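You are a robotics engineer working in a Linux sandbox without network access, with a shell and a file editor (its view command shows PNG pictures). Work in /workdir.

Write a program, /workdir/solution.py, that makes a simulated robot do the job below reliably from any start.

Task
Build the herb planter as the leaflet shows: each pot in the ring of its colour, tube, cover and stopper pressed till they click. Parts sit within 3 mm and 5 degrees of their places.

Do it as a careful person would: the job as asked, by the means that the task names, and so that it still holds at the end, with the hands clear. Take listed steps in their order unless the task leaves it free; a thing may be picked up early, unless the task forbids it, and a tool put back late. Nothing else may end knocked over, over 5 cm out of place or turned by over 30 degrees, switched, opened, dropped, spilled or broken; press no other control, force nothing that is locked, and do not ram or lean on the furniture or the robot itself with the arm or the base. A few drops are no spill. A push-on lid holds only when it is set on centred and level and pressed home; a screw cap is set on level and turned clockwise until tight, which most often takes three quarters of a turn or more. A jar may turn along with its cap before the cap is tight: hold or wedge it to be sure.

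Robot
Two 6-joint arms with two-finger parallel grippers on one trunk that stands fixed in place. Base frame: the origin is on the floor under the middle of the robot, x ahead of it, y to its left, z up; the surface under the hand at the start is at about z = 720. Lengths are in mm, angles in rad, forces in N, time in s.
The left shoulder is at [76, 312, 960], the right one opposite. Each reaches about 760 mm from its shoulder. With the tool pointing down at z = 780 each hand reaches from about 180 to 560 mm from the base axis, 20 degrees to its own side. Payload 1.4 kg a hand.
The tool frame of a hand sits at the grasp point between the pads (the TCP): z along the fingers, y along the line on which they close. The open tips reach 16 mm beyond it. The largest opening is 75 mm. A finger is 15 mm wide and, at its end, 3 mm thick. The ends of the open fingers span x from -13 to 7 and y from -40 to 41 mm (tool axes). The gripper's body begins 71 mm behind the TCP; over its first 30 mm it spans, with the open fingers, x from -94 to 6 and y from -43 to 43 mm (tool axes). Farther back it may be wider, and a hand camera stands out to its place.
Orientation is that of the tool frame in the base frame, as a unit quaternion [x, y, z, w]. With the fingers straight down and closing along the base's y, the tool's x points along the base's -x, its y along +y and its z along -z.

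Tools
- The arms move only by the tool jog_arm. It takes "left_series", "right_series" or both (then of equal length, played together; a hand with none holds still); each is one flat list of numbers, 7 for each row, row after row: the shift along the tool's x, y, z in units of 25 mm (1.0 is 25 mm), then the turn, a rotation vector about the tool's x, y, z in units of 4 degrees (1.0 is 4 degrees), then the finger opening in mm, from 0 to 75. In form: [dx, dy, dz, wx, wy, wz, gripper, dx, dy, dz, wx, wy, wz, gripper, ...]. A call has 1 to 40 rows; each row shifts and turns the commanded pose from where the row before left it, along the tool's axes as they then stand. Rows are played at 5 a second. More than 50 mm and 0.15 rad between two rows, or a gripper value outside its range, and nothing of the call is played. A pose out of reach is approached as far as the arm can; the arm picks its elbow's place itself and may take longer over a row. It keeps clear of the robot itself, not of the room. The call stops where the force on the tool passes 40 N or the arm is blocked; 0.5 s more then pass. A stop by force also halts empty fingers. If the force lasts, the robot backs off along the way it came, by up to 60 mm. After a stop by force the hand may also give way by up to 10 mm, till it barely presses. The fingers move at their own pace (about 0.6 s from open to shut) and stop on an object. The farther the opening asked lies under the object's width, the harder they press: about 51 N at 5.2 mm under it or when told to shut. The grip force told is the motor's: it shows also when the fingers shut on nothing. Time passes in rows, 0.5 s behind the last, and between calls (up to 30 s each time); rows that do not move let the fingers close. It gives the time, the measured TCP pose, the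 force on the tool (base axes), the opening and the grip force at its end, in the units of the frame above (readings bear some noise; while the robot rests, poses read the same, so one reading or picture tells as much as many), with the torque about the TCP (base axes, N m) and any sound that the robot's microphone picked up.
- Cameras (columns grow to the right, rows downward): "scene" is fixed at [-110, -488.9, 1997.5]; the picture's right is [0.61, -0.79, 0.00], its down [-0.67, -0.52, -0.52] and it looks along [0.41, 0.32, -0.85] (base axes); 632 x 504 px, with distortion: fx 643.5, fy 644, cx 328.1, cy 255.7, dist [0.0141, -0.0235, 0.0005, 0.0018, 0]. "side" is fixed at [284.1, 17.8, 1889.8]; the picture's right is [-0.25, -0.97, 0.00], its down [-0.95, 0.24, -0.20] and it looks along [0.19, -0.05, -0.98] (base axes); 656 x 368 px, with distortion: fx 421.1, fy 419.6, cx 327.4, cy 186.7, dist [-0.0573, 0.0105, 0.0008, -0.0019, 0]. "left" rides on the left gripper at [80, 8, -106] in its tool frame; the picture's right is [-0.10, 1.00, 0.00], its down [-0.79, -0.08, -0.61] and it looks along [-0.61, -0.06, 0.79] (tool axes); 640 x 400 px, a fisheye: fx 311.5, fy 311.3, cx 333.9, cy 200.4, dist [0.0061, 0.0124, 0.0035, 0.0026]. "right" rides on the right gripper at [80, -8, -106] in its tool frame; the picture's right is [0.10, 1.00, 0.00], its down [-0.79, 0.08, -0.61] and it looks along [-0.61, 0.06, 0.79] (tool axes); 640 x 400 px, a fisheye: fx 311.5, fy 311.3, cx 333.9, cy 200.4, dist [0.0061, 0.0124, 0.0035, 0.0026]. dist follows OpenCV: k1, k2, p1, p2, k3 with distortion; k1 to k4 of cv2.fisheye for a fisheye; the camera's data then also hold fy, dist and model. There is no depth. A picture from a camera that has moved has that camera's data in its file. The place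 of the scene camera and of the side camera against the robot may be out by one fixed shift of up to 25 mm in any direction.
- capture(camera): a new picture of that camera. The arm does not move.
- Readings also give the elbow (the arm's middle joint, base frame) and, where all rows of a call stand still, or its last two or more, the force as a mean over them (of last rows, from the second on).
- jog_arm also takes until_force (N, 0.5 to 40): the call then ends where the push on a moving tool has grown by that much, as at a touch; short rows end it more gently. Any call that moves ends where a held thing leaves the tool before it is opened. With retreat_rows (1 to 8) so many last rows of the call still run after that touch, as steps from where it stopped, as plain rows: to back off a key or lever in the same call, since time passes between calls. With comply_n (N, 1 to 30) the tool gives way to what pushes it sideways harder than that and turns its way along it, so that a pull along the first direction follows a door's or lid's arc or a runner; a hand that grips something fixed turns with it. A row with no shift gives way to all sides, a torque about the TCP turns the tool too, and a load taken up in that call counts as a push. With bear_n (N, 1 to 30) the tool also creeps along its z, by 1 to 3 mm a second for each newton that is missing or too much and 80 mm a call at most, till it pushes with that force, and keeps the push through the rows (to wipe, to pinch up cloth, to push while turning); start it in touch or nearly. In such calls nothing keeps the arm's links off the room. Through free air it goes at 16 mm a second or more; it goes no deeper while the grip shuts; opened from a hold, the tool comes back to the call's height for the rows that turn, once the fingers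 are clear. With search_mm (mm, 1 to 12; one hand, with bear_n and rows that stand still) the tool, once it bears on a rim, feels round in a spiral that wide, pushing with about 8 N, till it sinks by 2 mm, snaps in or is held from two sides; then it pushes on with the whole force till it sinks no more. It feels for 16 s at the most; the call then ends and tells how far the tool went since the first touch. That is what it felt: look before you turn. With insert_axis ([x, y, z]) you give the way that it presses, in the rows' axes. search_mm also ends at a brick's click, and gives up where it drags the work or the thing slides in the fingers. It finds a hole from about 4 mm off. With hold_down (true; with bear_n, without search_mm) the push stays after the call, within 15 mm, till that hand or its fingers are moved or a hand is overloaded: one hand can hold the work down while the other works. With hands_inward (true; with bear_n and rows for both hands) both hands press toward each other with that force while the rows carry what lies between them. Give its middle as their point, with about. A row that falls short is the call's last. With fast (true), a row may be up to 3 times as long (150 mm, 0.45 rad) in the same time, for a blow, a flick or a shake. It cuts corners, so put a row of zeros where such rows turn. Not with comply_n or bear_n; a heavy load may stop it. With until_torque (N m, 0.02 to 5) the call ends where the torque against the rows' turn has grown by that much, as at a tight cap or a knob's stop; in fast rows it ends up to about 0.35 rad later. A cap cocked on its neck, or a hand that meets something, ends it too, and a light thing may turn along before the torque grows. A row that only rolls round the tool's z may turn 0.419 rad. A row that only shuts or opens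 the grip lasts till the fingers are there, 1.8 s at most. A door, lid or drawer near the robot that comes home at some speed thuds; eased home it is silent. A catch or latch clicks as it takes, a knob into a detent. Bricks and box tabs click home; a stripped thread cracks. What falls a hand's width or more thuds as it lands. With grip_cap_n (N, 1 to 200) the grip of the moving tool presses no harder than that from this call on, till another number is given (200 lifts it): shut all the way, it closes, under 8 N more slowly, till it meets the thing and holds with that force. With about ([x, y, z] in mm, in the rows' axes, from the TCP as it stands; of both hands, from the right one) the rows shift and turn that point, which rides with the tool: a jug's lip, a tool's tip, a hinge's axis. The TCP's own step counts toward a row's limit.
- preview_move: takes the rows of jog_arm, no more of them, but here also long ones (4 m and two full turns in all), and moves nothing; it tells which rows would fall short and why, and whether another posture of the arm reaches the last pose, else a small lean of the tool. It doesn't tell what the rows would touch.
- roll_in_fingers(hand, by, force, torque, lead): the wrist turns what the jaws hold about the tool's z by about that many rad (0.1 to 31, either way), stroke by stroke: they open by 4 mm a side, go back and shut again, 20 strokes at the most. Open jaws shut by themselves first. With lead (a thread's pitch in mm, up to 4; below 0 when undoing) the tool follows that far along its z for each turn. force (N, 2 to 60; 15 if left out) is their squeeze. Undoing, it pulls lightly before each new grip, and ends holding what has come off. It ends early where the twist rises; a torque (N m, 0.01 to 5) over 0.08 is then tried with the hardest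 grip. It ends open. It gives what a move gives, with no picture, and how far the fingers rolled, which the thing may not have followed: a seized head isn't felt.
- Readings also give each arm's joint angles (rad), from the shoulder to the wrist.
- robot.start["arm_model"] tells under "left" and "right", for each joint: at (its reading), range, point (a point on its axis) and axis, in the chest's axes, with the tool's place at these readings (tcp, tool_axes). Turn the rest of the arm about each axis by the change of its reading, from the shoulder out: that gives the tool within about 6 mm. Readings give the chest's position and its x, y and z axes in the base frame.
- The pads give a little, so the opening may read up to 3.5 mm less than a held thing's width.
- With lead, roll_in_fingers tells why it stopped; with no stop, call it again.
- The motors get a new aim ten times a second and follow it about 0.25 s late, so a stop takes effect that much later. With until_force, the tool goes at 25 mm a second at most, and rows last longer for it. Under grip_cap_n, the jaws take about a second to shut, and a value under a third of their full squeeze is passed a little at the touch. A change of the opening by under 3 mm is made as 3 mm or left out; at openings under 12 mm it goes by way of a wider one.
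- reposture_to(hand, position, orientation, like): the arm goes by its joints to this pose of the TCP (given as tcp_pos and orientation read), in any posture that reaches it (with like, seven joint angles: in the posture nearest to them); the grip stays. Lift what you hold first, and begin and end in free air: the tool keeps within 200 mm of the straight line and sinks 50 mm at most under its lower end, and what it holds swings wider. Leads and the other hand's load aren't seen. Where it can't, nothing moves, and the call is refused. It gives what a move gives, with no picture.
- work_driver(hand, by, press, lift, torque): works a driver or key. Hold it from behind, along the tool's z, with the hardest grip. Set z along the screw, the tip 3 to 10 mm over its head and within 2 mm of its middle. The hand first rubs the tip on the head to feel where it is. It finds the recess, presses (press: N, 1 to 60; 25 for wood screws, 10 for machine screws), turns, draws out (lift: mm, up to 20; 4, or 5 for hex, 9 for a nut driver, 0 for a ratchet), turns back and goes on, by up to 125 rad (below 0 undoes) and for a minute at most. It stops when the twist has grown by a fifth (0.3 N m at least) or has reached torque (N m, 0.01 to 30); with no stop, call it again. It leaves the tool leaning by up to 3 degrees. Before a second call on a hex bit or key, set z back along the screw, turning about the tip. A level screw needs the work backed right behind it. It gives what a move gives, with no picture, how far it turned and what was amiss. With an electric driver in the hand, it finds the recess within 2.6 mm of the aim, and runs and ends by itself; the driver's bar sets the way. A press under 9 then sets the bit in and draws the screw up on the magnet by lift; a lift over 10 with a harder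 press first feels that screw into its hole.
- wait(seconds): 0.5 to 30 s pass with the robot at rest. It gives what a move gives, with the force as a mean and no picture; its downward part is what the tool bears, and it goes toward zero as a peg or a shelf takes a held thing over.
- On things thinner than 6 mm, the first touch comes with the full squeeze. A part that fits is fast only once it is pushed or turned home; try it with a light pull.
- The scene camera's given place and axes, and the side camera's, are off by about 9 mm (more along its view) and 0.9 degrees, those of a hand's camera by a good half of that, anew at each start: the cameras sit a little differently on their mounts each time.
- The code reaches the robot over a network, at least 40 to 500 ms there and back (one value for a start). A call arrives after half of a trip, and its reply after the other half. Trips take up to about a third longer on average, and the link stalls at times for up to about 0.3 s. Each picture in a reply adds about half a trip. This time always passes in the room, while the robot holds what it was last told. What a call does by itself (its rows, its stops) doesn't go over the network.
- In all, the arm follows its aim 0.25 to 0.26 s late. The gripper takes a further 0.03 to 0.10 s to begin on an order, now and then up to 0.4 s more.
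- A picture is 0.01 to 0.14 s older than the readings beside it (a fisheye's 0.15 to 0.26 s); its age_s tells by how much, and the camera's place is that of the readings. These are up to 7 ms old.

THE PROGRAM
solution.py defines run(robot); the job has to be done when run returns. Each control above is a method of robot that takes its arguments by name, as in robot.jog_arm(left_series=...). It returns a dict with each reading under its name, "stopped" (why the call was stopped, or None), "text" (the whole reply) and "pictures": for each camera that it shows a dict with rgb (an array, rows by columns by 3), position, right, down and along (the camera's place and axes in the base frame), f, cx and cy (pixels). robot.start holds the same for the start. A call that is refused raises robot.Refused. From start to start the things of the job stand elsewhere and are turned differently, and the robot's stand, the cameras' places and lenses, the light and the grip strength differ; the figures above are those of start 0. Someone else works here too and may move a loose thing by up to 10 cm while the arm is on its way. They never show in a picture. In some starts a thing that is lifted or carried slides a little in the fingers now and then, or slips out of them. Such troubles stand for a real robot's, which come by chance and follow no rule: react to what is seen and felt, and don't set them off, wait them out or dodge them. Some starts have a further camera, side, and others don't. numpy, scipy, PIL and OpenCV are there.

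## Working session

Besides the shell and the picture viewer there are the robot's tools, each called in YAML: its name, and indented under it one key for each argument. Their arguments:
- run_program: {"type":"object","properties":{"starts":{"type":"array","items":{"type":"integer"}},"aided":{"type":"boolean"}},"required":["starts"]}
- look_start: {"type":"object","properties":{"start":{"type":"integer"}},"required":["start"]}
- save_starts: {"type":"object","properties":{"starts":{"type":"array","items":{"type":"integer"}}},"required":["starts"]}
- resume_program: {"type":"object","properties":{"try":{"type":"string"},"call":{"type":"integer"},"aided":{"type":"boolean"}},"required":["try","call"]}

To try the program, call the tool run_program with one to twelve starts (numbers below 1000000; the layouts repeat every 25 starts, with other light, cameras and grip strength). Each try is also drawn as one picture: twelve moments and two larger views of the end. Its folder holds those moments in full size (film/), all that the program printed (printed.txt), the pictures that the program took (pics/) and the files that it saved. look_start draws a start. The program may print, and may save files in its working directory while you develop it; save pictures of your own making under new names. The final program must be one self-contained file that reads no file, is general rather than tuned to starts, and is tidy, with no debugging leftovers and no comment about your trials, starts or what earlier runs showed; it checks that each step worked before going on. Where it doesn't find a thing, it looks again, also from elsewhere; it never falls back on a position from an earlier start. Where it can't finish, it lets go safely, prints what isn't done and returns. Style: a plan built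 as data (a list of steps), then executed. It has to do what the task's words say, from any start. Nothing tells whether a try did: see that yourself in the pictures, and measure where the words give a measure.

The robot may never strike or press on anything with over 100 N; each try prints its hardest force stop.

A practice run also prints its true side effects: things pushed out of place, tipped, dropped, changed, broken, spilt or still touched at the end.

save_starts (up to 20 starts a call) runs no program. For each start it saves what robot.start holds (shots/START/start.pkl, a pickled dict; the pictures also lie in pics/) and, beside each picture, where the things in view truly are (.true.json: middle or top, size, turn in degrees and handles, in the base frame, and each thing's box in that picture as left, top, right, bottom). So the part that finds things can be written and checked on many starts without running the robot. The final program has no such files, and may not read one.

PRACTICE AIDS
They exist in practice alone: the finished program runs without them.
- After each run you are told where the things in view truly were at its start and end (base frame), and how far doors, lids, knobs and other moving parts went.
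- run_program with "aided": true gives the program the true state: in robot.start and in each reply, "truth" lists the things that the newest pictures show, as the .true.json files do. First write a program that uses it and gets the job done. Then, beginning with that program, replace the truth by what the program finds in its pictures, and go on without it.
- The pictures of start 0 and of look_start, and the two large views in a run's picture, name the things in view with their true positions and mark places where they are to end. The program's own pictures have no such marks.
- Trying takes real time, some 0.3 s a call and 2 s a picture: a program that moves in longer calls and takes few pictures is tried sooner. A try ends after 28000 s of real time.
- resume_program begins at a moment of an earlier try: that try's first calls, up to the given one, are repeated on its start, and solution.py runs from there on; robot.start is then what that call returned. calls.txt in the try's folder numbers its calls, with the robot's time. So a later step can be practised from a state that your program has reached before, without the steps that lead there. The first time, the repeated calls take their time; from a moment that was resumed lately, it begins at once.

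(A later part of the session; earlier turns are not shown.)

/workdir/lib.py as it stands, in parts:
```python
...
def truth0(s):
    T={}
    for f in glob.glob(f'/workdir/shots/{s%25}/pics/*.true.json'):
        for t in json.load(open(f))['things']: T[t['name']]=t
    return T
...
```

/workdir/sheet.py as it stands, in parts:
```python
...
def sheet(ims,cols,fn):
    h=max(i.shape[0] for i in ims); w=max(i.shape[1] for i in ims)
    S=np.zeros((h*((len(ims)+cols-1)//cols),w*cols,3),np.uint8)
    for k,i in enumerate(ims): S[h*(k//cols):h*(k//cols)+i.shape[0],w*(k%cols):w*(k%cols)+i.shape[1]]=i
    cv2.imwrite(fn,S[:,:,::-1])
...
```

```bash
cd /workdir && cat src/p3_vision.py src/p4_scene.py
```

```text
# ----------------------------------------------------------------------------------------------- pictures

Fit = namedtuple("Fit", "pose information gradient quality seen")


class Picture:
    """A fisheye picture of a hand camera, with its colours balanced on the gripper's grey."""

    def __init__(self, data, arm):
        self.arm, self.joints, self.opening = arm, arm.joints, arm.opening
        self.focal = np.array([data["f"], data.get("fy", data["f"])])
        self.middle = np.array([data["cx"], data["cy"]])
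        self.dist = np.array(data["dist"], float)
        rgb = data["rgb"].astype(np.float32)
        self.height, self.width = rgb.shape[:2]
        grey = np.median(rgb[-28:-2, self.width // 2 - 90:self.width // 2 + 110].reshape(-1, 3), 0) + 1
        self.rgb = cv2.GaussianBlur(rgb * (grey.mean() / grey * [0.95, 1.0, 1.08]).astype(np.float32), (0, 0), 0.6)
        self.grey = float(grey.mean())
        self.smooth = cv2.GaussianBlur(self.rgb, (0, 0), 1.0)
        self.log = np.log(self.smooth + 20)
        self.maps = {}

    def stretch(self, angle):
        return 1 + np.polyval(np.r_[self.dist[3::-1], 0], angle**2)

    def project(self, points):
        r = norm(points[..., :2]) + 1e-9
        angle = np.arctan2(r, points[..., 2])
        return points[..., :2] * (angle * self.stretch(angle) / r)[..., None] * self.focal + self.middle

    def rays(self, pixels):
        m = (pixels - self.middle) / self.focal
        angle = r = norm(m) + 1e-9
        for _ in range(5):
            angle = r / self.stretch(angle)
        return np.concatenate([m * (np.sin(angle) / r)[..., None], np.cos(angle)[..., None]], -1)

    def inside(self, pixels, border=5):
        within = np.all((pixels > border) & (pixels < [self.width - border, self.height - border]), -1)
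        return within & (norm((pixels - self.middle) / self.focal) < 1.08)

    def likeness(self, rgb, colour):
        """From 0 to 1, how well RGB values suit a row of the colour table."""
        hue, half, sat_low, sat_high, dark, bright = np.moveaxis(COLOUR_TABLE[colour], -1, 0)
        log = np.log(rgb + 8)
        a, b = log[..., 0] - log[..., 1], log[..., 2] - log[..., 1]
        saturation, light = np.hypot(a, b), np.log(rgb.mean(-1) / self.grey + 1e-3)
        off = np.abs((np.degrees(np.arctan2(b, a)) - hue + 180) % 360 - 180)
        return (ramp(half - off, -5, 5) * ramp(saturation - sat_low, -0.04, 0.04) * ramp(sat_high - saturation, -0.05, 0.05)
                * ramp(light - np.log(dark), -0.2, 0.2) * ramp(np.log(bright) - light, -0.2, 0.2))

    def colour_map(self, colour):
        if colour not in self.maps:
            self.maps[colour] = self.likeness(self.smooth, colour)
        return self.maps[colour]

    def trace(self, T, edges):
        """Pixels and outward normals of the edges of a shape at the pose T in the camera's frame."""
        points = edges[:, POINT]
        pixels, ahead, beside = self.project(apply(T, [points, points + 0.3 * edges[:, TANGENT],
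                                                       points + 0.3 * edges[:, OUT]]))
        normals = unit(ahead - pixels)[:, ::-1] * [1, -1]
        return pixels, normals * np.sign(np.sum((beside - pixels) * normals, 1))[:, None]

    def match(self, outlines, normals, colours, gap, hidden=None):
        """How well each outline (pixels) separates the shape's colours from their surroundings."""
        limit = [self.width - 1, self.height - 1]
        inner, outer = (np.clip(outlines + (s * gap * normals + 0.5), 0, limit).astype(int).T for s in (-1, 1))
        like = np.zeros(inner.shape[1:], np.float32)
        for colour in np.unique(colours):
            rows = colours == colour
            like[rows] = self.colour_map(int(colour))[inner[1][rows], inner[0][rows]]
        contrast = norm(self.log[inner[1], inner[0]] - self.log[outer[1], outer[0]])
        unseen = ~self.inside(outlines).T
        if hidden is not None:
            unseen |= hidden[outer[1], outer[0]] | hidden[inner[1], inner[0]]
        return np.where(unseen, 0.25, like * contrast / (contrast + 0.15)).mean(0)

    def find_edges(self, pixels, normals, colours, reach):
        """Distance along each normal to the best edge, its contrast and the colour likeness inside it."""
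        t = np.arange(-reach - 3, reach + 3.01, 0.5)
        profile = 0
        for aside in (-1, 0, 1):
            at = ((pixels + aside * normals[:, ::-1] * [1, -1])[:, None] + t[:, None] * normals[:, None]).astype(np.float32)
            profile = profile + cv2.remap(self.rgb, at, None, cv2.INTER_LINEAR, borderMode=cv2.BORDER_REPLICATE) / 3
        like = self.likeness(profile, colours.astype(int)[:, None])
        slope = norm(profile[:, 7:-3] - profile[:, 3:-7])
        contrast = slope / (profile[:, 5:-5].mean(-1) + 20)
        within, beyond, t = np.maximum(like[:, :-10], like[:, 2:-8]), like[:, 10:], t[5:-5]
        score = contrast / (contrast + 0.4) * (0.1 + within) * (1.4 - beyond) * np.exp(-0.5 * (t / reach) ** 2)
        peak = (slope[:, 1:-1] >= slope[:, :-2]) & (slope[:, 1:-1] > slope[:, 2:])
        i, k = np.arange(len(pixels)), np.argmax(score[:, 1:-1] * peak, 1) + 1
        a, b, c = slope[i, k - 1], slope[i, k], slope[i, k + 1]
        fine = np.clip(0.5 * (a - c) / np.minimum(a - 2 * b + c, -1e-6), -1, 1)
        return t[k] + 0.5 * fine, contrast[i, k] * peak[i, k - 1], within[i, k]

    @staticmethod
    def screened(points, screens):
        """Which points lie behind one of the screens, each a (shape, pose, margin)."""
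        hidden = np.zeros(len(points), bool)
        for shape, where, margin in screens:
            back = inv(where)
            local = apply(back, points)
            near = norm(np.cross(unit(local - back[:3, 3]), shape.centre - back[:3, 3])) < shape.radius + 2 * margin
            if near.any():
                hidden[near] |= shape.first_hit(back[:3, 3], local[near], margin) < 1
        return hidden

    def hidden_map(self, screens):
        v, u = np.mgrid[2:self.height + 2:4, 2:self.width + 2:4]
        hidden = self.screened(150 * self.rays(np.stack([u.ravel(), v.ravel()], 1)), screens)
        return np.kron(hidden.reshape(u.shape), np.ones((4, 4), bool))

    def visible_edges(self, shape, T, screens):
        """The outline of a shape as far as it shows, and which fraction of it that is."""
        edges = shape.unhidden_outline(inv(T)[:3, 3])
        points = apply(T, edges[:, POINT])
        seen = self.inside(self.project(points)) & ~self.screened(points, screens)
        return edges[seen], seen.sum() / max(1, len(seen))

    def slide(self, shape, T, screens, window):
        """Move a pose across the line of sight to where its outline matches best."""
        edges, _ = self.visible_edges(shape, T, screens)
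        if len(edges) < 8:
            return T
        step = max(2.0, window / 10)
        offsets = step * np.array(list(itertools.product(np.arange(-(window // step), window // step + 1), repeat=2)))
        edges = edges[::1 + len(edges) // 120]
        pixels, normals = self.trace(T, edges)
        score = self.match(pixels + offsets[:, None], normals, edges[:, COLOUR], 1 + 0.75 * step)
        offset = offsets[np.argmax(score - 0.05 * (norm(offsets) / window) ** 2)]
        centre = apply(T, edges[:, POINT].mean(0))
        return pose(self.rays(self.project(centre) + offset) * norm(centre) - centre) @ T

    def fit(self, shape, expected, covariance, screens, start=None, reaches=(6, 5, 4, 3, 2, 2)):
        """Pose of a shape in the camera's frame from its edges; None if too little of it shows."""
        T = expected if start is None else start
        prior = np.zeros((7, 7))
        prior[:6, :6], prior[6, 6] = np.linalg.inv(covariance), 1 / 0.3**2
        for reach in reaches:
            edges, seen = self.visible_edges(shape, T, screens)
            if len(edges) < 12:
                return None
            pixels, normals = self.trace(T, edges)
            gap, contrast, like = self.find_edges(pixels, normals, edges[:, COLOUR], reach)
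            nudged = self.project(apply(T, edges[:, POINT] + 0.1 * np.eye(3)[:, None]))
            slope = np.sum((nudged - pixels) * normals, -1).T / 0.1
            J = np.column_stack([slope, np.cross(edges[:, POINT], slope), np.ones(len(edges))])
            trust = ramp(contrast, 0.03, 0.2) * (0.1 + 0.9 * like) * min(1, 50 / len(edges)) / 0.45**2
            error, step = np.r_[untwist(inv(expected) @ T), 0], np.zeros(7)
            for scale in (reach, 0.5 * reach, 0.35 * reach):
                weight = trust / (1 + ((gap - J @ step) / scale) ** 2) ** 2
                A, b = J.T * weight @ J, J.T * weight @ gap
                step = np.linalg.solve(A + prior, b - prior @ error)
            T = T @ twist(step[:6])
        good = (np.abs(gap - J @ step) < 1.0) * ramp(contrast, 0.03, 0.08) * ramp(like, 0.1, 0.5)
        bias = A[:6, 6] / (A[6, 6] + prior[6, 6])
        information = A[:6, :6] - np.outer(bias, A[:6, 6])
        return Fit(T, information, b[:6] - bias * b[6] - information @ step[:6], good.mean(), seen)


# ---------------------------------------------------------------------------------- what is known of the scene

OFFSET_SD, PLAY_SD = 1.4 * DEG, 0.2 * DEG
TRACKED, FOUND = 0.55, 0.65
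AREA = (190, 760), (-720, 620)


class Body:
    """A thing whose pose is estimated in its parent's frame (no parent: the base frame; no pose: not found yet)."""

    def __init__(self, name, shape, area=AREA):
        self.name, self.shape, self.area = name, shape, area
        self.parent = self.local = self.states = None


class Arm:
    """An arm whose true joint angles are the readings plus a fixed offset plus a play that varies as it moves."""

    def __init__(self, name):
        self.name, self.side = name, SIDE[name]
        self.camera = Body(name + " camera", None)
        self.error = np.zeros(12)
        self.states = self.joints = self.command = self.opening = self.grip = None

    @property
    def correction(self):
        return self.error[:6] + self.error[6:]

    @property
    def tool(self):
        return forward(self.side, self.joints + self.correction)

    def reading_for(self, T):
        return inverse(self.side, T) - self.correction

    def nominal_mount(self):
        s = self.side
        U, _, V = np.linalg.svd([[-0.098 * s, -0.7866, -0.610], [0.9951, -0.0785 * s, -0.059 * s], [0, -0.613, 0.790]])
        return pose((79.5, 7.65 * s, -106.3), U @ V)


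class Scene:
    """One Kalman filter for the arms' errors, the cameras' mounts and the poses of all things."""

    def __init__(self, arms, bodies):
        self.arms, self.bodies = arms, {body.name: body for body in bodies}
        self.posed = bodies + [arm.camera for arm in arms]
        size = 0
        for item in arms + self.posed:
            item.states = slice(size, size + (12 if item in arms else 6))
            size = item.states.stop
        self.P = np.zeros((size, size))
        for arm in arms:
            self.P[arm.states, arm.states] = np.diag(np.repeat([OFFSET_SD, PLAY_SD], 6) ** 2)
            self.put(arm.camera, arm, arm.nominal_mount(), spread(5, 0.35))

    def __getitem__(self, name):
        return self.bodies[name]

    def known(self):
        return [body for body in self.bodies.values() if body.local is not None]

    def frame(self, item):
        """Pose of an arm's tool or of a body, and the base-frame twist that each state's error gives it."""
        if item is None or isinstance(item, Arm):
            J = np.zeros((6, len(self.P)))
            if item is not None:
                J[:, item.states] = np.tile(joint_twists(item.side, item.joints + item.correction), 2)
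            return (np.eye(4) if item is None else item.tool), J
        T, J = self.frame(item.parent)
        T = T @ item.local
        J[:, item.states] = adjoint(T)
        return T, J

    def where(self, item):
        if item is None or isinstance(item, Arm):
            return np.eye(4) if item is None else item.tool
        return self.where(item.parent) @ item.local

    def relative(self, viewer, item):
        (A, JA), (B, JB) = self.frame(viewer), self.frame(item)
        return inv(A) @ B, adjoint(inv(B)) @ (JB - JA)

    def put(self, body, parent, local, covariance):
        body.parent, body.local = parent, local
        self.P[body.states, :] = self.P[:, body.states] = 0
        self.P[body.states, body.states] = covariance

    def attach(self, body, parent, mm, degrees):
        """Keep a body where it is but let it ride on another parent, with some fresh doubt about its pose."""
        body.local, H = self.relative(parent, body)
        body.parent, rows = parent, H @ self.P
        self.P[body.states, :], self.P[:, body.states] = rows, rows.T
        self.P[body.states, body.states] = rows @ H.T
        self.loosen(body, mm, degrees)

    def loosen(self, body, mm, degrees):
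        """Add doubt about a body's pose, given along and about its parent's axes."""
        frame = pose(body.shape.centre, body.local[:3, :3].T)
        self.P[body.states, body.states] += spread(mm, degrees, frame)

    def follow(self, arm, joints):
        """Take a new joint reading; what was learnt of the play fades as the arm moves."""
        keep = 1.0 if arm.joints is None else np.exp(-np.abs(joints - arm.joints).max() / 0.15)
        play = slice(arm.states.start + 6, arm.states.stop)
        arm.joints = joints
        arm.error[6:] *= keep
        self.P[play, :] *= keep
        self.P[:, play] *= keep
        self.P[play, play] += np.eye(6) * (1 - keep**2) * PLAY_SD**2

    def update(self, H, information, gradient):
        gain = self.P @ H.T @ np.linalg.inv(np.eye(6) + information @ H @ self.P @ H.T)
        change = gain @ gradient
        self.P -= gain @ information @ H @ self.P
        self.P = (self.P + self.P.T) / 2
        for arm in self.arms:
            arm.error += change[arm.states]
        for body in self.posed:
            if body.local is not None:
                body.local = body.local @ twist(change[body.states])

    def gripper_screens(self, arm, opening, back):
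        T = back @ arm.tool
        return [(PALM, T, 2.0)] + [(shape, T @ shift(y=side * opening / 2), 1.2) for side, shape in FINGERS.items()]

    def screens(self, picture, body):
        """All that may hide a body in a picture."""
        back = inv(self.where(picture.arm.camera))
        screens = self.gripper_screens(picture.arm, picture.opening, back)
        for arm in self.arms:
            if arm is not picture.arm:
                screens += self.gripper_screens(arm, arm.opening, back) + [(CAMERA_MOUNT, back @ arm.tool, 0.0)]
        return screens + [(other.shape, back @ self.where(other), 1.0) for other in self.known()
                          if other is not body and "board" not in other.name]

    def absorb(self, picture, item, shape, fit):
        """Let a fit correct the estimate; a fit that is far off means that the thing has shifted."""
        expected, H = self.relative(picture.arm.camera, item)
        gradient = fit.information @ untwist(inv(expected) @ fit.pose) + fit.gradient
        soften = np.linalg.inv(np.eye(6) + fit.information @ spread(0.15, 0.1, pose(shape.centre)))
        information, gradient = soften @ fit.information, soften @ gradient
        for _ in range(3 * isinstance(item, Body)):
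            S = H @ self.P @ H.T
            pull = np.linalg.solve(np.eye(6) + information @ S, gradient)
            if pull @ S @ pull < 16:
                break
            self.loosen(item, (4, 4, 2), (3, 3, 5))
        self.update(H, information, gradient)

    def calibrate(self, picture):
        """Find the camera's mount from the open fingers."""
        shape = open_fingers_shape(picture.opening)
        expected, H = self.relative(picture.arm.camera, picture.arm)
        fits = []
        for depth in (0.93, 1.0, 1.07):
            start = picture.slide(shape, pose(expected[:3, 3] * depth, expected[:3, :3]), [], 36)
            fits.append(picture.fit(shape, expected, H @ self.P @ H.T + spread(3, 0.1), [], start))
        best = max(fits, key=lambda fit: fit.quality if fit else 0)
        if best is None or best.quality < FOUND:
            return False
        self.absorb(picture, picture.arm, shape, best)
        return True

    def track(self, picture, body):
        """Refine a body's pose where it is expected.  True: it is there; False: it is not; None: can't be seen."""
        self.follow(picture.arm, picture.joints)
        shape, screens = body.shape, self.screens(picture, body)
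        expected, H = self.relative(picture.arm.camera, body)
        distance = norm(apply(expected, shape.centre))
        edges, seen = picture.visible_edges(shape, expected, screens)
        if len(edges) < 14 or seen < 0.25 or distance > 330 + 2 * shape.radius:
            return None
        S = H @ self.P @ H.T
        centred = adjoint(pose(-shape.centre))
        window = np.sqrt(np.linalg.eigvalsh((centred @ S @ centred.T)[:3, :3])[-1]) * 2.5 * picture.focal[0] / distance
        fits = []
        for mm, degrees in ((1, 1), (4, 5)):
            start = picture.slide(shape, expected, screens, min(45, window + 5 * mm))
            fits.append(picture.fit(shape, expected, S + spread(mm, degrees, pose(shape.centre)), screens, start))
            if fits[-1] and fits[-1].quality > 0.8:
                break
        best = max(fits, key=lambda fit: fit.quality if fit else 0)
        if best is None or best.quality < TRACKED:
            return False if seen > 0.45 else None
        self.absorb(picture, body, shape, best)
        return True

    def ground(self, points):
        """Height of what is under each point, and how sure that is."""
        height, doubt = np.full(len(points), TABLE), np.full(len(points), 0.7)
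        for name, board in self.bodies.items():
            if "board" in name and board.local is not None:
                local = apply(inv(board.local), points)
                outside = (np.abs(local[:, :2]) - board.shape.corners[:, :2].max(0)).max(1)
                height[outside < 0] = TABLE + 10
                doubt[np.abs(outside) < 35] = 4.0
        return height, doubt

    def guesses(self, picture, body):
        """Resting poses of a body that suit a picture, as (score, pose), the best first."""
        shape, (colour, key, radius) = body.shape, body.shape.key
        camera = self.where(picture.arm.camera)
        back = inv(camera)
        hidden = picture.hidden_map(self.gripper_screens(picture.arm, picture.opening, back))
        total = cv2.integral(picture.colour_map(COLOUR_INDEX[colour]) * ~hidden)
        step = float(np.clip(shape.radius / 15, 2.5, 8))
        grid = box(np.arange(*body.area[0], step), np.arange(*body.area[1], step), (TABLE,))
        grid = grid[norm(grid - camera[:3, 3]) < 480 + shape.radius]
        if "board" not in body.name:
            grid[:, 2] = self.ground(grid)[0]
        found = []
        for rest, yaws in shape.rests:
            rest = pose(-apply(rest, key) * [1, 1, 0]) @ rest
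            spots = apply(back, grid + apply(rest, key))
            pixels, half = picture.project(spots), np.maximum(2, radius * picture.focal[0] / norm(spots))
            (u0, v0), (u1, v1) = (np.clip(pixels + s * half[:, None], 0, [picture.width, picture.height]).astype(int).T
                                  for s in (-1, 1))
            share = (total[v1, u1] - total[v0, u1] - total[v1, u0] + total[v0, u0]) / (2 * half) ** 2
            likely = picture.inside(pixels) & (share > 0.08)
            tiles = np.floor(grid[:, :2] / (16 * step)) @ [1, 1000]
            for tile in np.unique(tiles[likely]):
                chosen = np.flatnonzero(likely & (tiles == tile))
                places = grid[chosen[share[chosen] > 0.6 * share[chosen].max()]]
                middle = places.mean(0)
                for yaw in yaws:
                    placed = turn(Z, yaw) @ rest
                    T = back @ pose(middle) @ placed
                    edges = shape.outline(inv(T)[:3, 3])
                    edges = edges[::1 + len(edges) // 56]
                    points = apply(T, edges[:, POINT]) + ((places - middle) @ camera[:3, :3])[:, None]
                    gap = 1.5 + 0.6 * step * picture.focal[0] / norm(apply(T, shape.centre))
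                    score = picture.match(picture.project(points), picture.trace(T, edges)[1], edges[:, COLOUR], gap, hidden)
                    found.append((score.max(), pose(places[score.argmax()]) @ placed))
        distinct = []
        for score, T in sorted(found, key=lambda guess: -guess[0])[:80]:
            probe = apply(T, shape.corners[[0, -1]])
            if score > 0.3 and all(norm(probe - apply(U, shape.corners[[0, -1]])).max() > 5 * step for _, U in distinct):
                distinct.append((score, T))
        return distinct[:5]

    def resting_doubt(self, body, T):
        """Covariance of the pose of a body that was guessed to rest at T."""
        centre = apply(T, body.shape.centre)
        height = 0.7 if "board" in body.name else self.ground(centre[None])[1][0]
        tilt = 0.3 if "board" in body.name or body.name == "planter" else 1.0 if T[2, 2] > 0.99 else 4.0
        if body.name == "deck":
            height, tilt = 3.0, 3.0
        return spread((25, 25, max(height, 0.5 * tilt)), (tilt, tilt, 15), inv(T) @ pose(centre))

    def search(self, pictures, body):
        """Look for a body anywhere in some pictures; it is put where it shows best."""
        best, earlier = (0, None), body.local
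        body.local = None
        for picture in pictures:
            self.follow(picture.arm, picture.joints)
            camera, J = self.frame(picture.arm.camera)
            screens = self.screens(picture, body)
            for _, T in self.guesses(picture, body):
                H, doubt = adjoint(inv(T)) @ J, self.resting_doubt(body, T)
                fit = picture.fit(body.shape, inv(camera) @ T, H @ self.P @ H.T + doubt, screens,
                                  reaches=(8, 7, 6, 5, 4, 3, 2, 2))
                if fit and fit.quality > FOUND and fit.seen > 0.3 and self.has_room(body, camera @ fit.pose):
                    merit = fit.quality * min(1, 0.6 + 0.5 * fit.seen) - norm(fit.pose[:3, 3]) / 4000
                    if merit > best[0]:
                        best = (merit, (picture, T, doubt, fit))
        body.local = earlier
        if best[1] is None:
            return False
        picture, T, doubt, fit = best[1]
        self.follow(picture.arm, picture.joints)
        self.put(body, None, T, doubt)
        self.absorb(picture, body, body.shape, fit)
        return True

    def has_room(self, body, T):
        """False for a sighting inside another thing, which would be that thing mistaken for this one."""
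        centre = apply(T, body.shape.centre)
        return all(other.shape.distance(apply(inv(self.where(other)), centre)) > 0 for other in self.known()
                   if other is not body and isinstance(other.shape, Lathe))
```

```bash
cd /workdir && cat src/p5_arm.py src/p6_plan.py det.py
```

```text
# ------------------------------------------------------------------------------------------ moving the arms

STIFFNESS = np.array([80.0, 80.0, 80.0, 10.0, 10.0, 10.0]) * 1000
FRICTION_LAG = np.array([0.33, 1.25, 0.85, 0.8, 0.62, 0.6]) * DEG


class Trouble(Exception):
    """A step did not go as planned; it may be tried again."""


class Driver:
    """Commands the arms joint by joint, through the robot's rows of tool steps, and keeps the scene's readings."""

    def __init__(self, robot, scene):
        self.robot, self.scene = robot, scene
        self.reply, self.clicks, self.resting = None, 0, True
        self.leads = {arm: np.array([FRICTION_LAG, -FRICTION_LAG]) for arm in scene.arms}
        self.read(robot.start)
        for arm in scene.arms:
            arm.command, arm.grip = arm.joints, float(np.clip(arm.opening, 0, 75))

    def read(self, reply):
        self.reply = reply
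        self.clicks += "click" in reply.get("text", "").lower()
        self.restore()

    def restore(self):
        for arm in self.scene.arms:
            self.scene.follow(arm, joints_from_reading(arm.side, self.reply[arm.name + "_joint angles"]))
            arm.opening = float(self.reply[arm.name + "_gripper_width"])

    def rest(self):
        """Wait till the arms have come to a stand."""
        for _ in range(0 if self.resting else 3):
            before = np.array([arm.joints for arm in self.scene.arms])
            self.read(self.robot.wait(seconds=0.6))
            if np.abs(before - [arm.joints for arm in self.scene.arms]).max() < 0.3 * DEG:
                break
        self.resting = True

    def look(self, arm):
        self.restore()
        self.rest()
        return Picture(self.robot.capture(camera=arm.name)["pictures"][arm.name], arm)

    def send(self, arm, aims, speed=36.0, **options):
        """Command a sequence of joint angles, each in as few rows as the speed (mm a row) allows."""
        path, self.resting = [arm.command], False
        for aim in aims:
            aim, start = np.clip(aim, JOINT_LOW + 0.02, JOINT_HIGH - 0.02), path[-1]
            for count in itertools.count(1):
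                points = [start + (aim - start) * i / count for i in range(count + 1)]
                poses = [forward(arm.side, q) for q in points]
                steps = np.array([untwist(inv(a) @ b) for a, b in zip(poses, poses[1:])])
                if max(norm(steps[:, :3]).max() / speed, norm(steps[:, 3:]).max() / min(0.14, speed / 200)) <= 1:
                    break
            path += points[1:]
        for first in range(0, len(path) - 1, 40):
            poses = [forward(arm.side, q) for q in path[first:first + 41]]
            rows = [np.r_[untwist(inv(a) @ b) / np.repeat([25, 4 * DEG], 3), arm.grip] for a, b in zip(poses, poses[1:])]
            self.read(self.robot.jog_arm(**{arm.name + "_series": np.ravel(rows).tolist()}, **options))
            arm.command = path[min(first + 40, len(path) - 1)]
            if self.reply["stopped"] or "out of reach" in self.reply["text"]:
                self.resume(arm)
                return False
        return True

    def resume(self, arm):
        """After a call that ended early, command the arm to stay where it is."""
        reply, name = self.reply, arm.name
        try:
            self.read(self.robot.reposture_to(hand=name, position=list(reply[name + "_tcp_pos"]),
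                                              orientation=list(reply[name + "_orientation"]),
                                              like=[float(a) for a in reading_from_joints(arm.side, arm.joints)]))
        except self.robot.Refused:
            pass
        arm.command = joints_from_reading(arm.side, reply[name + "_joint angles"])

    def lead(self, arm, motion):
        """The angles by which commands must lie ahead of joints that move in the given directions."""
        forth, back = self.leads[arm]
        return (forth + back) / 2 + (forth - back) / 2 * np.clip(motion / (0.15 * DEG), -1, 1)

    def travel(self, arm, aims, speed=36.0, pause=0):
        """Pass through joint readings, leading each joint by the angle that its friction holds it back."""
        commands = [aim + self.lead(arm, aim - last) for last, aim in zip([arm.joints, *aims], aims)]
        if not self.send(arm, commands + commands[-1:] * pause, speed):
            raise Trouble(f"the {arm.name} arm was stopped: {self.reply['stopped']}")

    def straight(self, arm, start, end, speed=12.0):
        """Move the tool along a line."""
        step = untwist(inv(start) @ end)
        count = int(max(norm(step[:3]) / speed, norm(step[3:]) * 200 / speed)) + 1
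        aims = arm.reading_for(np.array([start @ twist(step * (i + 1) / count) for i in range(count)]))
        aims = aims[joint_margin(aims) > 0]
        if len(aims):
            self.travel(arm, list(aims), speed + 15, pause=1)

    def settle(self, arm, target, way, point=(0, 0, 0), tolerance=1.2, tries=4):
        """Bring a point of the tool to its place by short run-ups from one side, learning each joint's lead."""
        goal = arm.reading_for(target)
        run_up = goal - arm.reading_for(pose(-8 * way) @ target)
        if np.isnan(run_up).any():
            raise Trouble(f"the {arm.name} arm cannot reach")
        sign = np.where(run_up >= 0, 1, -1)
        run_up = sign * np.clip(np.abs(run_up), 0.7 * DEG, 3 * DEG)
        moving = np.ones(6, bool)
        for _ in range(tries):
            back, lead = goal - run_up + self.lead(arm, -sign), self.lead(arm, sign)
            aims = [back, back, goal - run_up / 2 + lead, goal + lead, goal + lead]
            self.send(arm, [np.where(moving, aim, arm.command) for aim in aims])
            self.rest()
            error = goal - arm.joints
            self.leads[arm][(sign < 0) * 1, np.arange(6)] += 0.7 * np.clip(error, -1.5 * DEG, 1.5 * DEG) * moving
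            miss = apply(target, point) - apply(arm.tool, point)
            trace("settle", arm.name, np.degrees(error), miss)
            if norm(miss - 0.5 * way * (miss @ way)) < tolerance and np.abs(error).max() < 0.7 * DEG:
                break
            moving = np.abs(error) > np.array([0.08, 0.13, 0.15, 0.15, 0.15, 0.3]) * DEG
        return miss

    def load(self, arm, point, force):
        """The joint deflections that make the arm push with a force at a point (both in the base frame)."""
        return joint_twists(arm.side, arm.joints).T @ np.r_[force, np.cross(point, force)] / STIFFNESS

    def set_grip(self, arm, opening, force=200.0):
        arm.grip = float(np.clip(opening, 0, 75))
        self.send(arm, [arm.command] * (7 if force < 200 else 4), grip_cap_n=force)


# ------------------------------------------------------------------------------------- choosing grasps and paths

PAD = np.array([-1.5, 0.0, 10.5])
SPINS = np.array([turn(Z, a) for a in np.arange(0, 360, 15) * DEG])
FINGER_POINTS = {side: shape.surface(7) for side, shape in FINGERS.items()}
HAND_POINTS = np.vstack([PALM.surface(19), CAMERA_MOUNT.surface(19)])
PLATFORM = Shape([box((-200, 140), (-420, 420), (860, 960))])
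RAISE = np.array([0, -1, 0, 1, 0, 0])

# tool: its pose in the part's frame; width: of the part there; cost: how much less it is liked than the best.
Grasp = namedtuple("Grasp", "tool width cost")


def grasp_at(point, heading, lean, width, cost=0.0):
    return Grasp(tool_pose(point, heading * DEG, lean * DEG) @ pose(-PAD), width, cost)


def end_grasps(height, width):
    """From above a round part, as it goes into its seat."""
    return [grasp_at((0, 0, height), 0, lean, width, abs(lean - 3) / 50) for lean in (-10, 0, 8, 16, 24, 32, 40, 48)]


def side_grasps(*places):
    """Across a round part at each (height, width), as it is taken while it lies."""
    return [grasp_at((0, 0, height), 0, 90 * end + lean, width, abs(lean - 10) / 100 + 0.1 * i)
            for i, (height, width) in enumerate(places) for end in (1, -1) for lean in (-12, 0, 12, 24, 36, 48)]


def wall_grasps(places, width):
    """Astride a wall at each (point, direction of the wall in degrees, cost)."""
    return [grasp_at(point, heading + flip, lean, width, cost + abs(lean) / 120)
            for point, heading, cost in places for flip in (0, 180) for lean in (-12, 0, 12, 24, 36)]


def spread_for(grasp):
    """The opening with which the fingers come and go."""
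    return min(75.0, grasp.width + 18)


class Planner:
    """Rates tool poses by the room round the gripper and in the joints, and finds clear paths."""

    def __init__(self, scene):
        self.scene = scene

    def carried(self, arm):
        return [body for body in self.scene.known() if body.parent is arm]

    def obstacles(self, arm=None, without=()):
        things = [(PLATFORM, np.eye(4))]
        things += [(body.shape, self.scene.where(body)) for body in self.scene.known()
                   if body not in without and (arm is None or body.parent is not arm)]
        for other in self.scene.arms:
            if arm is not None and other is not arm and other not in without:
                things += self.gripper(other.tool, other.opening)
        return things

    @staticmethod
    def gripper(tool, opening):
        return [(PALM, tool), (CAMERA_MOUNT, tool)] + [(shape, tool @ shift(y=side * opening / 2))
                                                       for side, shape in FINGERS.items()]

    @staticmethod
    def gaps(poses, points, obstacles, floor=True, far=40.0):
        """For each pose, how far the points that ride on it are from the obstacles and the table."""
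        world = np.einsum("nij,kj->nki", poses[:, :3, :3], points) + poses[:, None, :3, 3]
        gap = np.minimum(far, world[..., 2] - TABLE * floor)
        for shape, T in obstacles:
            local = apply(inv(T), world)
            near = np.all((local > shape.corners.min(0) - far) & (local < shape.corners.max(0) + far), -1)
            if near.any():
                gap[near] = np.minimum(gap[near], shape.distance(local[near]))
        return gap.min(1)

    def room(self, tools, opening, obstacles, far=20.0):
        """Room round the gripper; the coarsely known body of the hand needs more than the fingers."""
        fingers = np.vstack([points + Y * side * opening / 2 for side, points in FINGER_POINTS.items()])
        return np.minimum(self.gaps(tools, fingers, obstacles, far=far),
                          self.gaps(tools, HAND_POINTS, obstacles, far=far + 6) - 6)

    def rate(self, arm, tools, opening, obstacles, ways, needed=1.0):
        """From 0 to 2 for tool poses that can be taken and left by the ways (poses to apply); -inf for the others."""
        stages = [tools] + [way(tools) for way in ways]
        margin = np.min([joint_margin(arm.reading_for(stage)) for stage in stages], 0)
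        good = np.flatnonzero(margin > 0.07)
        rating = np.full(len(tools), -np.inf)
        if len(good):
            room = np.min([self.room(stage[good], opening, obstacles, 8.0) for stage in
                           [tools] + [(tools + stage) / 2 for stage in stages[1:]] + stages[1:]], 0)
            shoulder = inverse(arm.side, tools[good])[:, 2]
            stretched = ramp(-shoulder, 0.5, 1.3)
            rating[good] = np.where(room > needed, ramp(room, 0, 8) + ramp(margin[good], 0, 0.45) - 0.5 * stretched, -np.inf)
        return rating

    def path(self, arm, goal):
        """Joint readings that lead to a goal, over the things on the table where need be."""
        obstacles = self.obstacles(arm)
        load = [apply(body.local, body.points) for body in self.carried(arm)]

        def gaps(stations):
            qs = np.vstack([np.linspace(a, b, int(np.abs(b - a).max() / 0.06) + 2) for a, b in zip(stations, stations[1:])])
            tools = np.array([forward(arm.side, q + arm.correction) for q in qs])
            gap = np.min([self.room(tools, max(arm.opening, arm.grip), obstacles, 28.0)]
                         + [self.gaps(tools, points, obstacles, far=28.0) for points in load], 0)
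            run = np.r_[0, np.cumsum(norm(np.diff(tools[:, :3, 3], axis=0)))]
            wanted = np.minimum(25, np.minimum(gap[0] + 0.25 * run, gap[-1] + 0.25 * (run[-1] - run)) - 2)
            return (gap - wanted).min()

        def raised(q, angle):
            return np.clip(q + RAISE * angle, JOINT_LOW + 0.1, JOINT_HIGH - 0.1)

        best = (-np.inf, None)
        for up, down in sorted(itertools.product((0, 0.12, 0.25, 0.42), repeat=2), key=sum):
            stations = [raised(arm.joints, up)] * (up > 0) + [raised(goal, down)] * (down > 0) + [goal]
            shortfall = gaps([arm.joints] + stations)
            if shortfall >= 0:
                return stations
            best = max(best, (shortfall, stations), key=lambda option: option[0])
        return best[1]

    def viewpoint(self, arm, point, distance, used=(), target=None):
        """Joint readings from which the hand camera has a point in the clear part of its picture; None if none."""
        sight, mount = np.array([-0.37, 0, 0.93]), arm.camera.local[:3, 3]
        options = list(itertools.product(np.arange(-180, 180, 15), (-15, 0, 12, 25, 40), distance + np.array([0, 45, 90])))
        tools = np.array([tool_pose(point, heading * DEG, lean * DEG) @ pose(-sight * d - mount) for heading, lean, d in options])
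        readings = arm.reading_for(tools)
        good = np.flatnonzero(joint_margin(readings) > 0.15)
        if not len(good):
            return None
        _, lean, d = np.array(options)[good].T
        cost = (d - distance) / 90 + np.abs(lean) / 40 + 0.3 * np.abs(readings[good] - arm.joints).max(1)
        for earlier in used:
            cost += 2 * ramp(-norm(tools[good, :3, 0] - earlier[:3, 0]), -1.1, 0)
        eyes = tools[good, :3, :3] @ mount + tools[good, :3, 3]
        for body in self.scene.known():
            if body is not target and body.parent is not arm and "board" not in body.name:
                back = inv(self.scene.where(body))
                cost += 1.5 * (body.shape.first_hit(apply(back, point + 8 * Z), apply(back, eyes)) < 1)
        order = good[np.argsort(cost)[:60]]
        clear = order[(self.room(tools[order], 75, self.obstacles(arm), 30.0) > 25) & (tools[order, 2, 3] > TABLE + 95)]
        return readings[clear[0]] if len(clear) else None


from lib import *
import sys,time
def one(run,show=False):
    sc,P=replay(run); tr=truth0(int(run.split('start')[1])); t0=time.time(); out=run
    ab=Scene.absorb; log=[]
    def absorb(pic,item,shape,fit):
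        ex,H=sc.relative(pic.arm.camera,item); g=fit.information@untwist(inv(ex)@fit.pose)+fit.gradient
        so=np.linalg.inv(np.eye(6)+fit.information@spread(.15,.1,pose(shape.centre))); I,g=so@fit.information,so@g; S=H@sc.P@H.T; pull=np.linalg.solve(np.eye(6)+I@S,g)
        ab(sc,pic,item,shape,fit); log.append((item.name,P.index(pic),fit,pull@S@pull,sc.screens(pic,item)))
    sc.absorb=absorb
    S={h:[p for p in P if p.arm.name==h] for h in SIDE}
    out+=' cal '+''.join(str(int(sc.calibrate(p))) for p in S['left'][:3]+S['right'][:3]); ims=[]
    for b in sc.bodies.values():
        t1=time.time()
        Q=S['left' if (b.name in('pot board','stopper') or 'pot' in b.name) else 'right']
        ok=sc.search(Q[:5],b) or sc.search(Q[5:],b)
        b.res=''.join({True:'+',False:'x',None:'.'}[sc.track(p,b)] for p in P) if ok else 'NOT FOUND'; b.t=time.time()-t1
    for b in sc.bodies.values():
        if b.local is None: out+=f'\n  {b.name} NOT FOUND'; continue
        e=apply(b.local,b.shape.centre)-tr[TRUE[b.name]]['centre'] if TRUE[b.name] in tr else np.zeros(3)
        L=[l for l in log if l[0]==b.name]
        if show or 'x' in b.res or norm(e)>8: out+='\n  %-11s %s err %s tilt %.0f yaw %.0f %.0fs q%.2f chi %s'%(b.name,b.res,e.round(1),np.degrees(angle_between(b.local[:3,2],Z)),np.degrees(yaw_of(b.local)),b.t,np.mean([l[2].quality for l in L]),' '.join('%.0f'%l[3] for l in L))
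    print(out,'\n  total %.0fs'%(time.time()-t0),flush=True)
    if show:
        for n in show:
            L=sorted([l for l in log if l[0]==n][1:],key=lambda l:norm(l[2].pose[:3,3])/l[2].seen**.5)[:3]
            ims+=[crop(P[l[1]],sc[n].shape,l[2].pose,l[4],330,'%s %d q%.2f'%(n,l[1],l[2].quality)) for l in L]
        sheet(ims,6 if len(ims)>12 else 3,'v/a.jpg')
    return sc,P,log
if __name__=='__main__':
    one(sys.argv[1],sys.argv[2:])
```

View /workdir/start0/pics/000_scene.png

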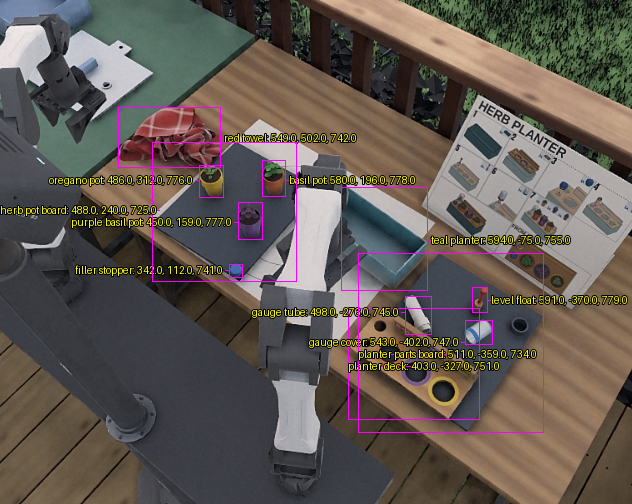

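```bash
cd /workdir && export OMP_NUM_THREADS=1 && ls runs v | head -80; python -c "
from lib import *
for t in truth0(0).values(): print({k:v for k,v in t.items() if k!='box'})
"; cat sheet.py
```

```text
runs:
006_start1
007_start1
007_start2
008_start1
009_start12
009_start22
009_start26
010_start22
012_start11
012_start14
012_start2
012_start22

v:
a.jpg
a.png
b.jpg
c.jpg
scenes0.jpg
scenes1.jpg
scenes2.jpg
{'name': 'teal planter', 'centre': [594.0, -75.0, 755.0], 'size': [250.0, 116.0, 70.0], 'yaw': -95.0, 'tilt': 0, 'foot_top_z': [720.0, 790.0]}
{'name': 'planter deck', 'centre': [403.0, -327.0, 751.0], 'size': [250.0, 116.0, 43.0], 'yaw': -91.0, 'tilt': 0, 'foot_top_z': [730.0, 773.0]}
{'name': 'basil pot', 'centre': [580.0, 196.0, 778.0], 'size': [54.0, 54.0, 95.0], 'yaw': 60.0, 'tilt': 0, 'foot_top_z': [730.0, 825.0]}
{'name': 'purple basil pot', 'centre': [450.0, 159.0, 777.0], 'size': [54.0, 54.0, 93.0], 'yaw': -12.0, 'tilt': 0, 'foot_top_z': [730.0, 823.0]}
{'name': 'oregano pot', 'centre': [486.0, 312.0, 776.0], 'size': [54.0, 54.0, 92.0], 'yaw': -16.0, 'tilt': 0, 'foot_top_z': [730.0, 822.0]}
{'name': 'level float', 'centre': [591.0, -370.0, 779.0], 'size': [17.0, 17.0, 98.0], 'yaw': -90.0, 'tilt': 0, 'foot_top_z': [730.0, 828.0]}
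{'name': 'gauge tube', 'centre': [498.0, -276.0, 745.0], 'size': [32.0, 30.0, 86.0], 'yaw': -33.0, 'tilt': 88, 'foot_top_z': [728.0, 761.0]}
{'name': 'gauge cover', 'centre': [543.0, -402.0, 747.0], 'size': [34.0, 34.0, 49.0], 'yaw': 162.0, 'tilt': 90, 'foot_top_z': [730.0, 764.0]}
{'name': 'filler stopper', 'centre': [342.0, 112.0, 741.0], 'size': [27.0, 27.0, 23.0], 'yaw': 136.0, 'tilt': 0, 'foot_top_z': [730.0, 753.0]}
{'name': 'red towel', 'centre': [549.0, 502.0, 742.0], 'corners': [[592.0, 391.0, 734.0], [650.0, 538.0, 728.0], [435.0, 603.0, 726.0], [506.0, 397.0, 746.0]], 'top_z': 780.0, 'own_corners': [[506.0, 397.0, 746.0], [638.0, 437.0, 723.0], [559.0, 464.0, 780.0], [450.0, 609.0, 723.0]], 'lies_open': 0.19}
{'name': 'planter parts board', 'centre': [511.0, -359.0, 734.0], 'size': [270.0, 320.0, 28.0], 'yaw': -90.0, 'tilt': 0, 'foot_top_z': [720.0, 748.0]}
{'name': 'herb pot board', 'centre': [488.0, 240.0, 725.0], 'size': [270.0, 320.0, 10.0], 'yaw': -88.0, 'tilt': 0, 'foot_top_z': [720.0, 730.0]}
import sys,pickle,cv2,numpy as np
def pics(run): 
    L=pickle.load(open(f'{run}/log.pkl','rb')); out=[]; last=None
    for i,(t,c,r) in enumerate(L):
        if 'time_s' in r: last=r
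        if t!='start':
            for cam,p in r.get('pictures',{}).items(): out.append(dict(i=i,tag=t,cam=cam,p=p,read=last,cmd=c,truth=r.get('truth')))
    return out
def sheet(ims,cols,fn):
    h=max(i.shape[0] for i in ims); w=max(i.shape[1] for i in ims)
    S=np.zeros((h*((len(ims)+cols-1)//cols),w*cols,3),np.uint8)
    for k,i in enumerate(ims): S[h*(k//cols):h*(k//cols)+i.shape[0],w*(k%cols):w*(k%cols)+i.shape[1]]=i
    cv2.imwrite(fn,S[:,:,::-1])
def lab(im,t):
    im=np.ascontiguousarray(im).copy(); cv2.putText(im,str(t),(4,14),0,0.5,(0,0,0),3); cv2.putText(im,str(t),(4,14),0,0.5,(255,255,0),1); return im
```

```bash
cd /workdir && export OMP_NUM_THREADS=1 && ls -la v runs/*/pics | head -60; python -c "
from PIL import Image
for f in ['a.png','b.jpg','c.jpg']: print(f,Image.open('v/'+f).size)"
```

```text
runs/006_start1/pics:
total 13552
drwxr-xr-x 2 agent agent   4096 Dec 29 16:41 .
drwxr-xr-x 4 agent agent   4096 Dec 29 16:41 ..
-rw-r--r-- 1 agent agent    271 Jan  1  1970 000_left.json
-rw-r--r-- 1 agent agent 388894 Jan  1  1970 000_left.png
-rw-r--r-- 1 agent agent    271 Jan  1  1970 000_right.json
-rw-r--r-- 1 agent agent 413110 Jan  1  1970 000_right.png
-rw-r--r-- 1 agent agent    273 Jan  1  1970 000_scene.json
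-rw-r--r-- 1 agent agent 434283 Jan  1  1970 000_scene.png
-rw-r--r-- 1 agent agent    273 Jan  1  1970 000_side.json
-rw-r--r-- 1 agent agent 402642 Jan  1  1970 000_side.png
-rw-r--r-- 1 agent agent    270 Jan  1  1970 004_right.json
-rw-r--r-- 1 agent agent 401961 Jan  1  1970 004_right.png
-rw-r--r-- 1 agent agent    270 Jan  1  1970 009_right.json
-rw-r--r-- 1 agent agent 394107 Jan  1  1970 009_right.png
-rw-r--r-- 1 agent agent    271 Jan  1  1970 014_right.json
-rw-r--r-- 1 agent agent 405850 Jan  1  1970 014_right.png
-rw-r--r-- 1 agent agent    270 Jan  1  1970 019_right.json
-rw-r--r-- 1 agent agent 416491 Jan  1  1970 019_right.png
-rw-r--r-- 1 agent agent    275 Jan  1  1970 024_right.json
-rw-r--r-- 1 agent agent 400169 Jan  1  1970 024_right.png
-rw-r--r-- 1 agent agent    275 Jan  1  1970 029_right.json
-rw-r--r-- 1 agent agent 397046 Jan  1  1970 029_right.png
-rw-r--r-- 1 agent agent    271 Jan  1  1970 034_right.json
-rw-r--r-- 1 agent agent 383508 Jan  1  1970 034_right.png
-rw-r--r-- 1 agent agent    274 Jan  1  1970 039_right.json
-rw-r--r-- 1 agent agent 386053 Jan  1  1970 039_right.png
-rw-r--r-- 1 agent agent    271 Jan  1  1970 044_right.json
-rw-r--r-- 1 agent agent 390544 Jan  1  1970 044_right.png
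-rw-r--r-- 1 agent agent    271 Jan  1  1970 049_right.json
-rw-r--r-- 1 agent agent 402334 Jan  1  1970 049_right.png
-rw-r--r-- 1 agent agent    270 Jan  1  1970 054_right.json
-rw-r--r-- 1 agent agent 406199 Jan  1  1970 054_right.png
-rw-r--r-- 1 agent agent    270 Jan  1  1970 059_right.json
-rw-r--r-- 1 agent agent 401239 Jan  1  1970 059_right.png
-rw-r--r-- 1 agent agent    275 Jan  1  1970 064_right.json
-rw-r--r-- 1 agent agent 390044 Jan  1  1970 064_right.png
-rw-r--r-- 1 agent agent    271 Jan  1  1970 069_right.json
-rw-r--r-- 1 agent agent 386185 Jan  1  1970 069_right.png
-rw-r--r-- 1 agent agent    272 Jan  1  1970 074_right.json
-rw-r--r-- 1 agent agent 396712 Jan  1  1970 074_right.png
-rw-r--r-- 1 agent agent    272 Jan  1  1970 079_right.json
-rw-r--r-- 1 agent agent 382596 Jan  1  1970 079_right.png
-rw-r--r-- 1 agent agent    274 Jan  1  1970 084_right.json
-rw-r--r-- 1 agent agent 403069 Jan  1  1970 084_right.png
-rw-r--r-- 1 agent agent    272 Jan  1  1970 089_right.json
-rw-r--r-- 1 agent agent 386117 Jan  1  1970 089_right.png
-rw-r--r-- 1 agent agent    272 Jan  1  1970 094_right.json
-rw-r--r-- 1 agent agent 402739 Jan  1  1970 094_right.png
-rw-r--r-- 1 agent agent    271 Jan  1  1970 098_right.json
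-rw-r--r-- 1 agent agent 393351 Jan  1  1970 098_right.png
-rw-r--r-- 1 agent agent    271 Jan  1  1970 103_right.json
-rw-r--r-- 1 agent agent 382305 Jan  1  1970 103_right.png
-rw-r--r-- 1 agent agent    269 Jan  1  1970 109_left.json
-rw-r--r-- 1 agent agent 358920 Jan  1  1970 109_left.png
-rw-r--r-- 1 agent agent    270 Jan  1  1970 113_left.json
-rw-r--r-- 1 agent agent 350993 Jan  1  1970 113_left.png
-rw-r--r-- 1 agent agent    270 Jan  1  1970 118_left.json
-rw-r--r-- 1 agent agent 354782 Jan  1  1970 118_left.png
a.png (1920, 1200)
b.jpg (1312, 1200)
c.jpg (1968, 2016)
```

```bash
cd /workdir && export OMP_NUM_THREADS=1 && cat > lf.py <<'E'
from lib import *
ims=[]
for s in (1,3,7,9):
    im=cv2.imread(f'shots/{s}/pics/000_scene.png')[:,:,::-1]
    ims.append(im)
sheet(ims,2,'v/a.jpg')
E
python lf.py; ls shots/1/pics
```

```text
000_left.json
000_left.png
000_left.true.json
000_right.json
000_right.png
000_right.true.json
000_scene.json
000_scene.png
000_scene.true.json
000_side.json
000_side.png
000_side.true.json
```

```bash
cd /workdir && export OMP_NUM_THREADS=1 && cat > lf.py <<'E'
from lib import *
ims=[]
for s in (0,1,3,7):
    im=cv2.imread(f'shots/{s}/pics/000_scene.png')[:,:,::-1]
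    ims.append(cv2.resize(im[70:330,400:632],None,fx=2.6,fy=2.6,interpolation=cv2.INTER_CUBIC))
sheet(ims[:2],2,'v/a.jpg')
E
python lf.py; python det.py 012_start2 tube cover stopper float "orange pot" deck
```

```text
012_start2 cal 111111
  pot board   +...+...++.+++++++++++++ err [-18.5  12.8  -2.8] tilt 1 yaw -90 2s q0.80 chi 17 5 13 2 0 13 10 11 4 15 1 5 2 2 5 14 10 3
  parts board ++++++++++++...++x..x... err [-8.4  8.1 -8.9] tilt 8 yaw -83 2s q0.76 chi 1 2 0 4 2 0 3 3 1 3 2 1 9 1 51
  planter     ++.+.+.x++.++.++++++.+.+ err [-7.   9.9 -5.5] tilt 2 yaw -89 3s q0.79 chi 4 8 12 4 3 15 27 9 8 24 22 7 12 7 10 2 5
  deck        +++.+++++++....x....x... err [-4.7  7.4  3.5] tilt 0 yaw -88 2s q0.96 chi 1 0 5 5 2 5 3 2 5 1 2
  orange pot  ............+++++.++.+.. err [-16.1  16.    1.2] tilt 8 yaw -4 1s q0.70 chi 1 2 6 1 32 3 97 47 7
  purple pot  ...........++..+..+.++++ err [-15.3   8.7   4.7] tilt 1 yaw -0 1s q0.89 chi 1 5 0 1 2 3 1 4 5
  yellow pot  ...........+.+......+.++ err [-20.4  11.7   5.9] tilt 1 yaw 1 1s q0.81 chi 5 48 125 37 114 1
  float       .++++++++++............. err [-3.4 11.3  4.8] tilt 3 yaw 0 1s q0.89 chi 4 12 1 19 40 144 27 61 20 31 24
  cover       .+.++++++++............. err [-5.  10.   0.3] tilt 91 yaw -118 2s q0.72 chi 4 1 1 0 0 1 1 3 1 1
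  tube        ..++.++.+++............. err [-2.5 11.  -0.3] tilt 88 yaw 31 22s q0.85 chi 0 3 2 2 3 2 0 2
  stopper     ................++++.... err [-8.6 13.9 -9.5] tilt 75 yaw -5 1s q0.75 chi 3 4 7 3 6 
  total 40s
```

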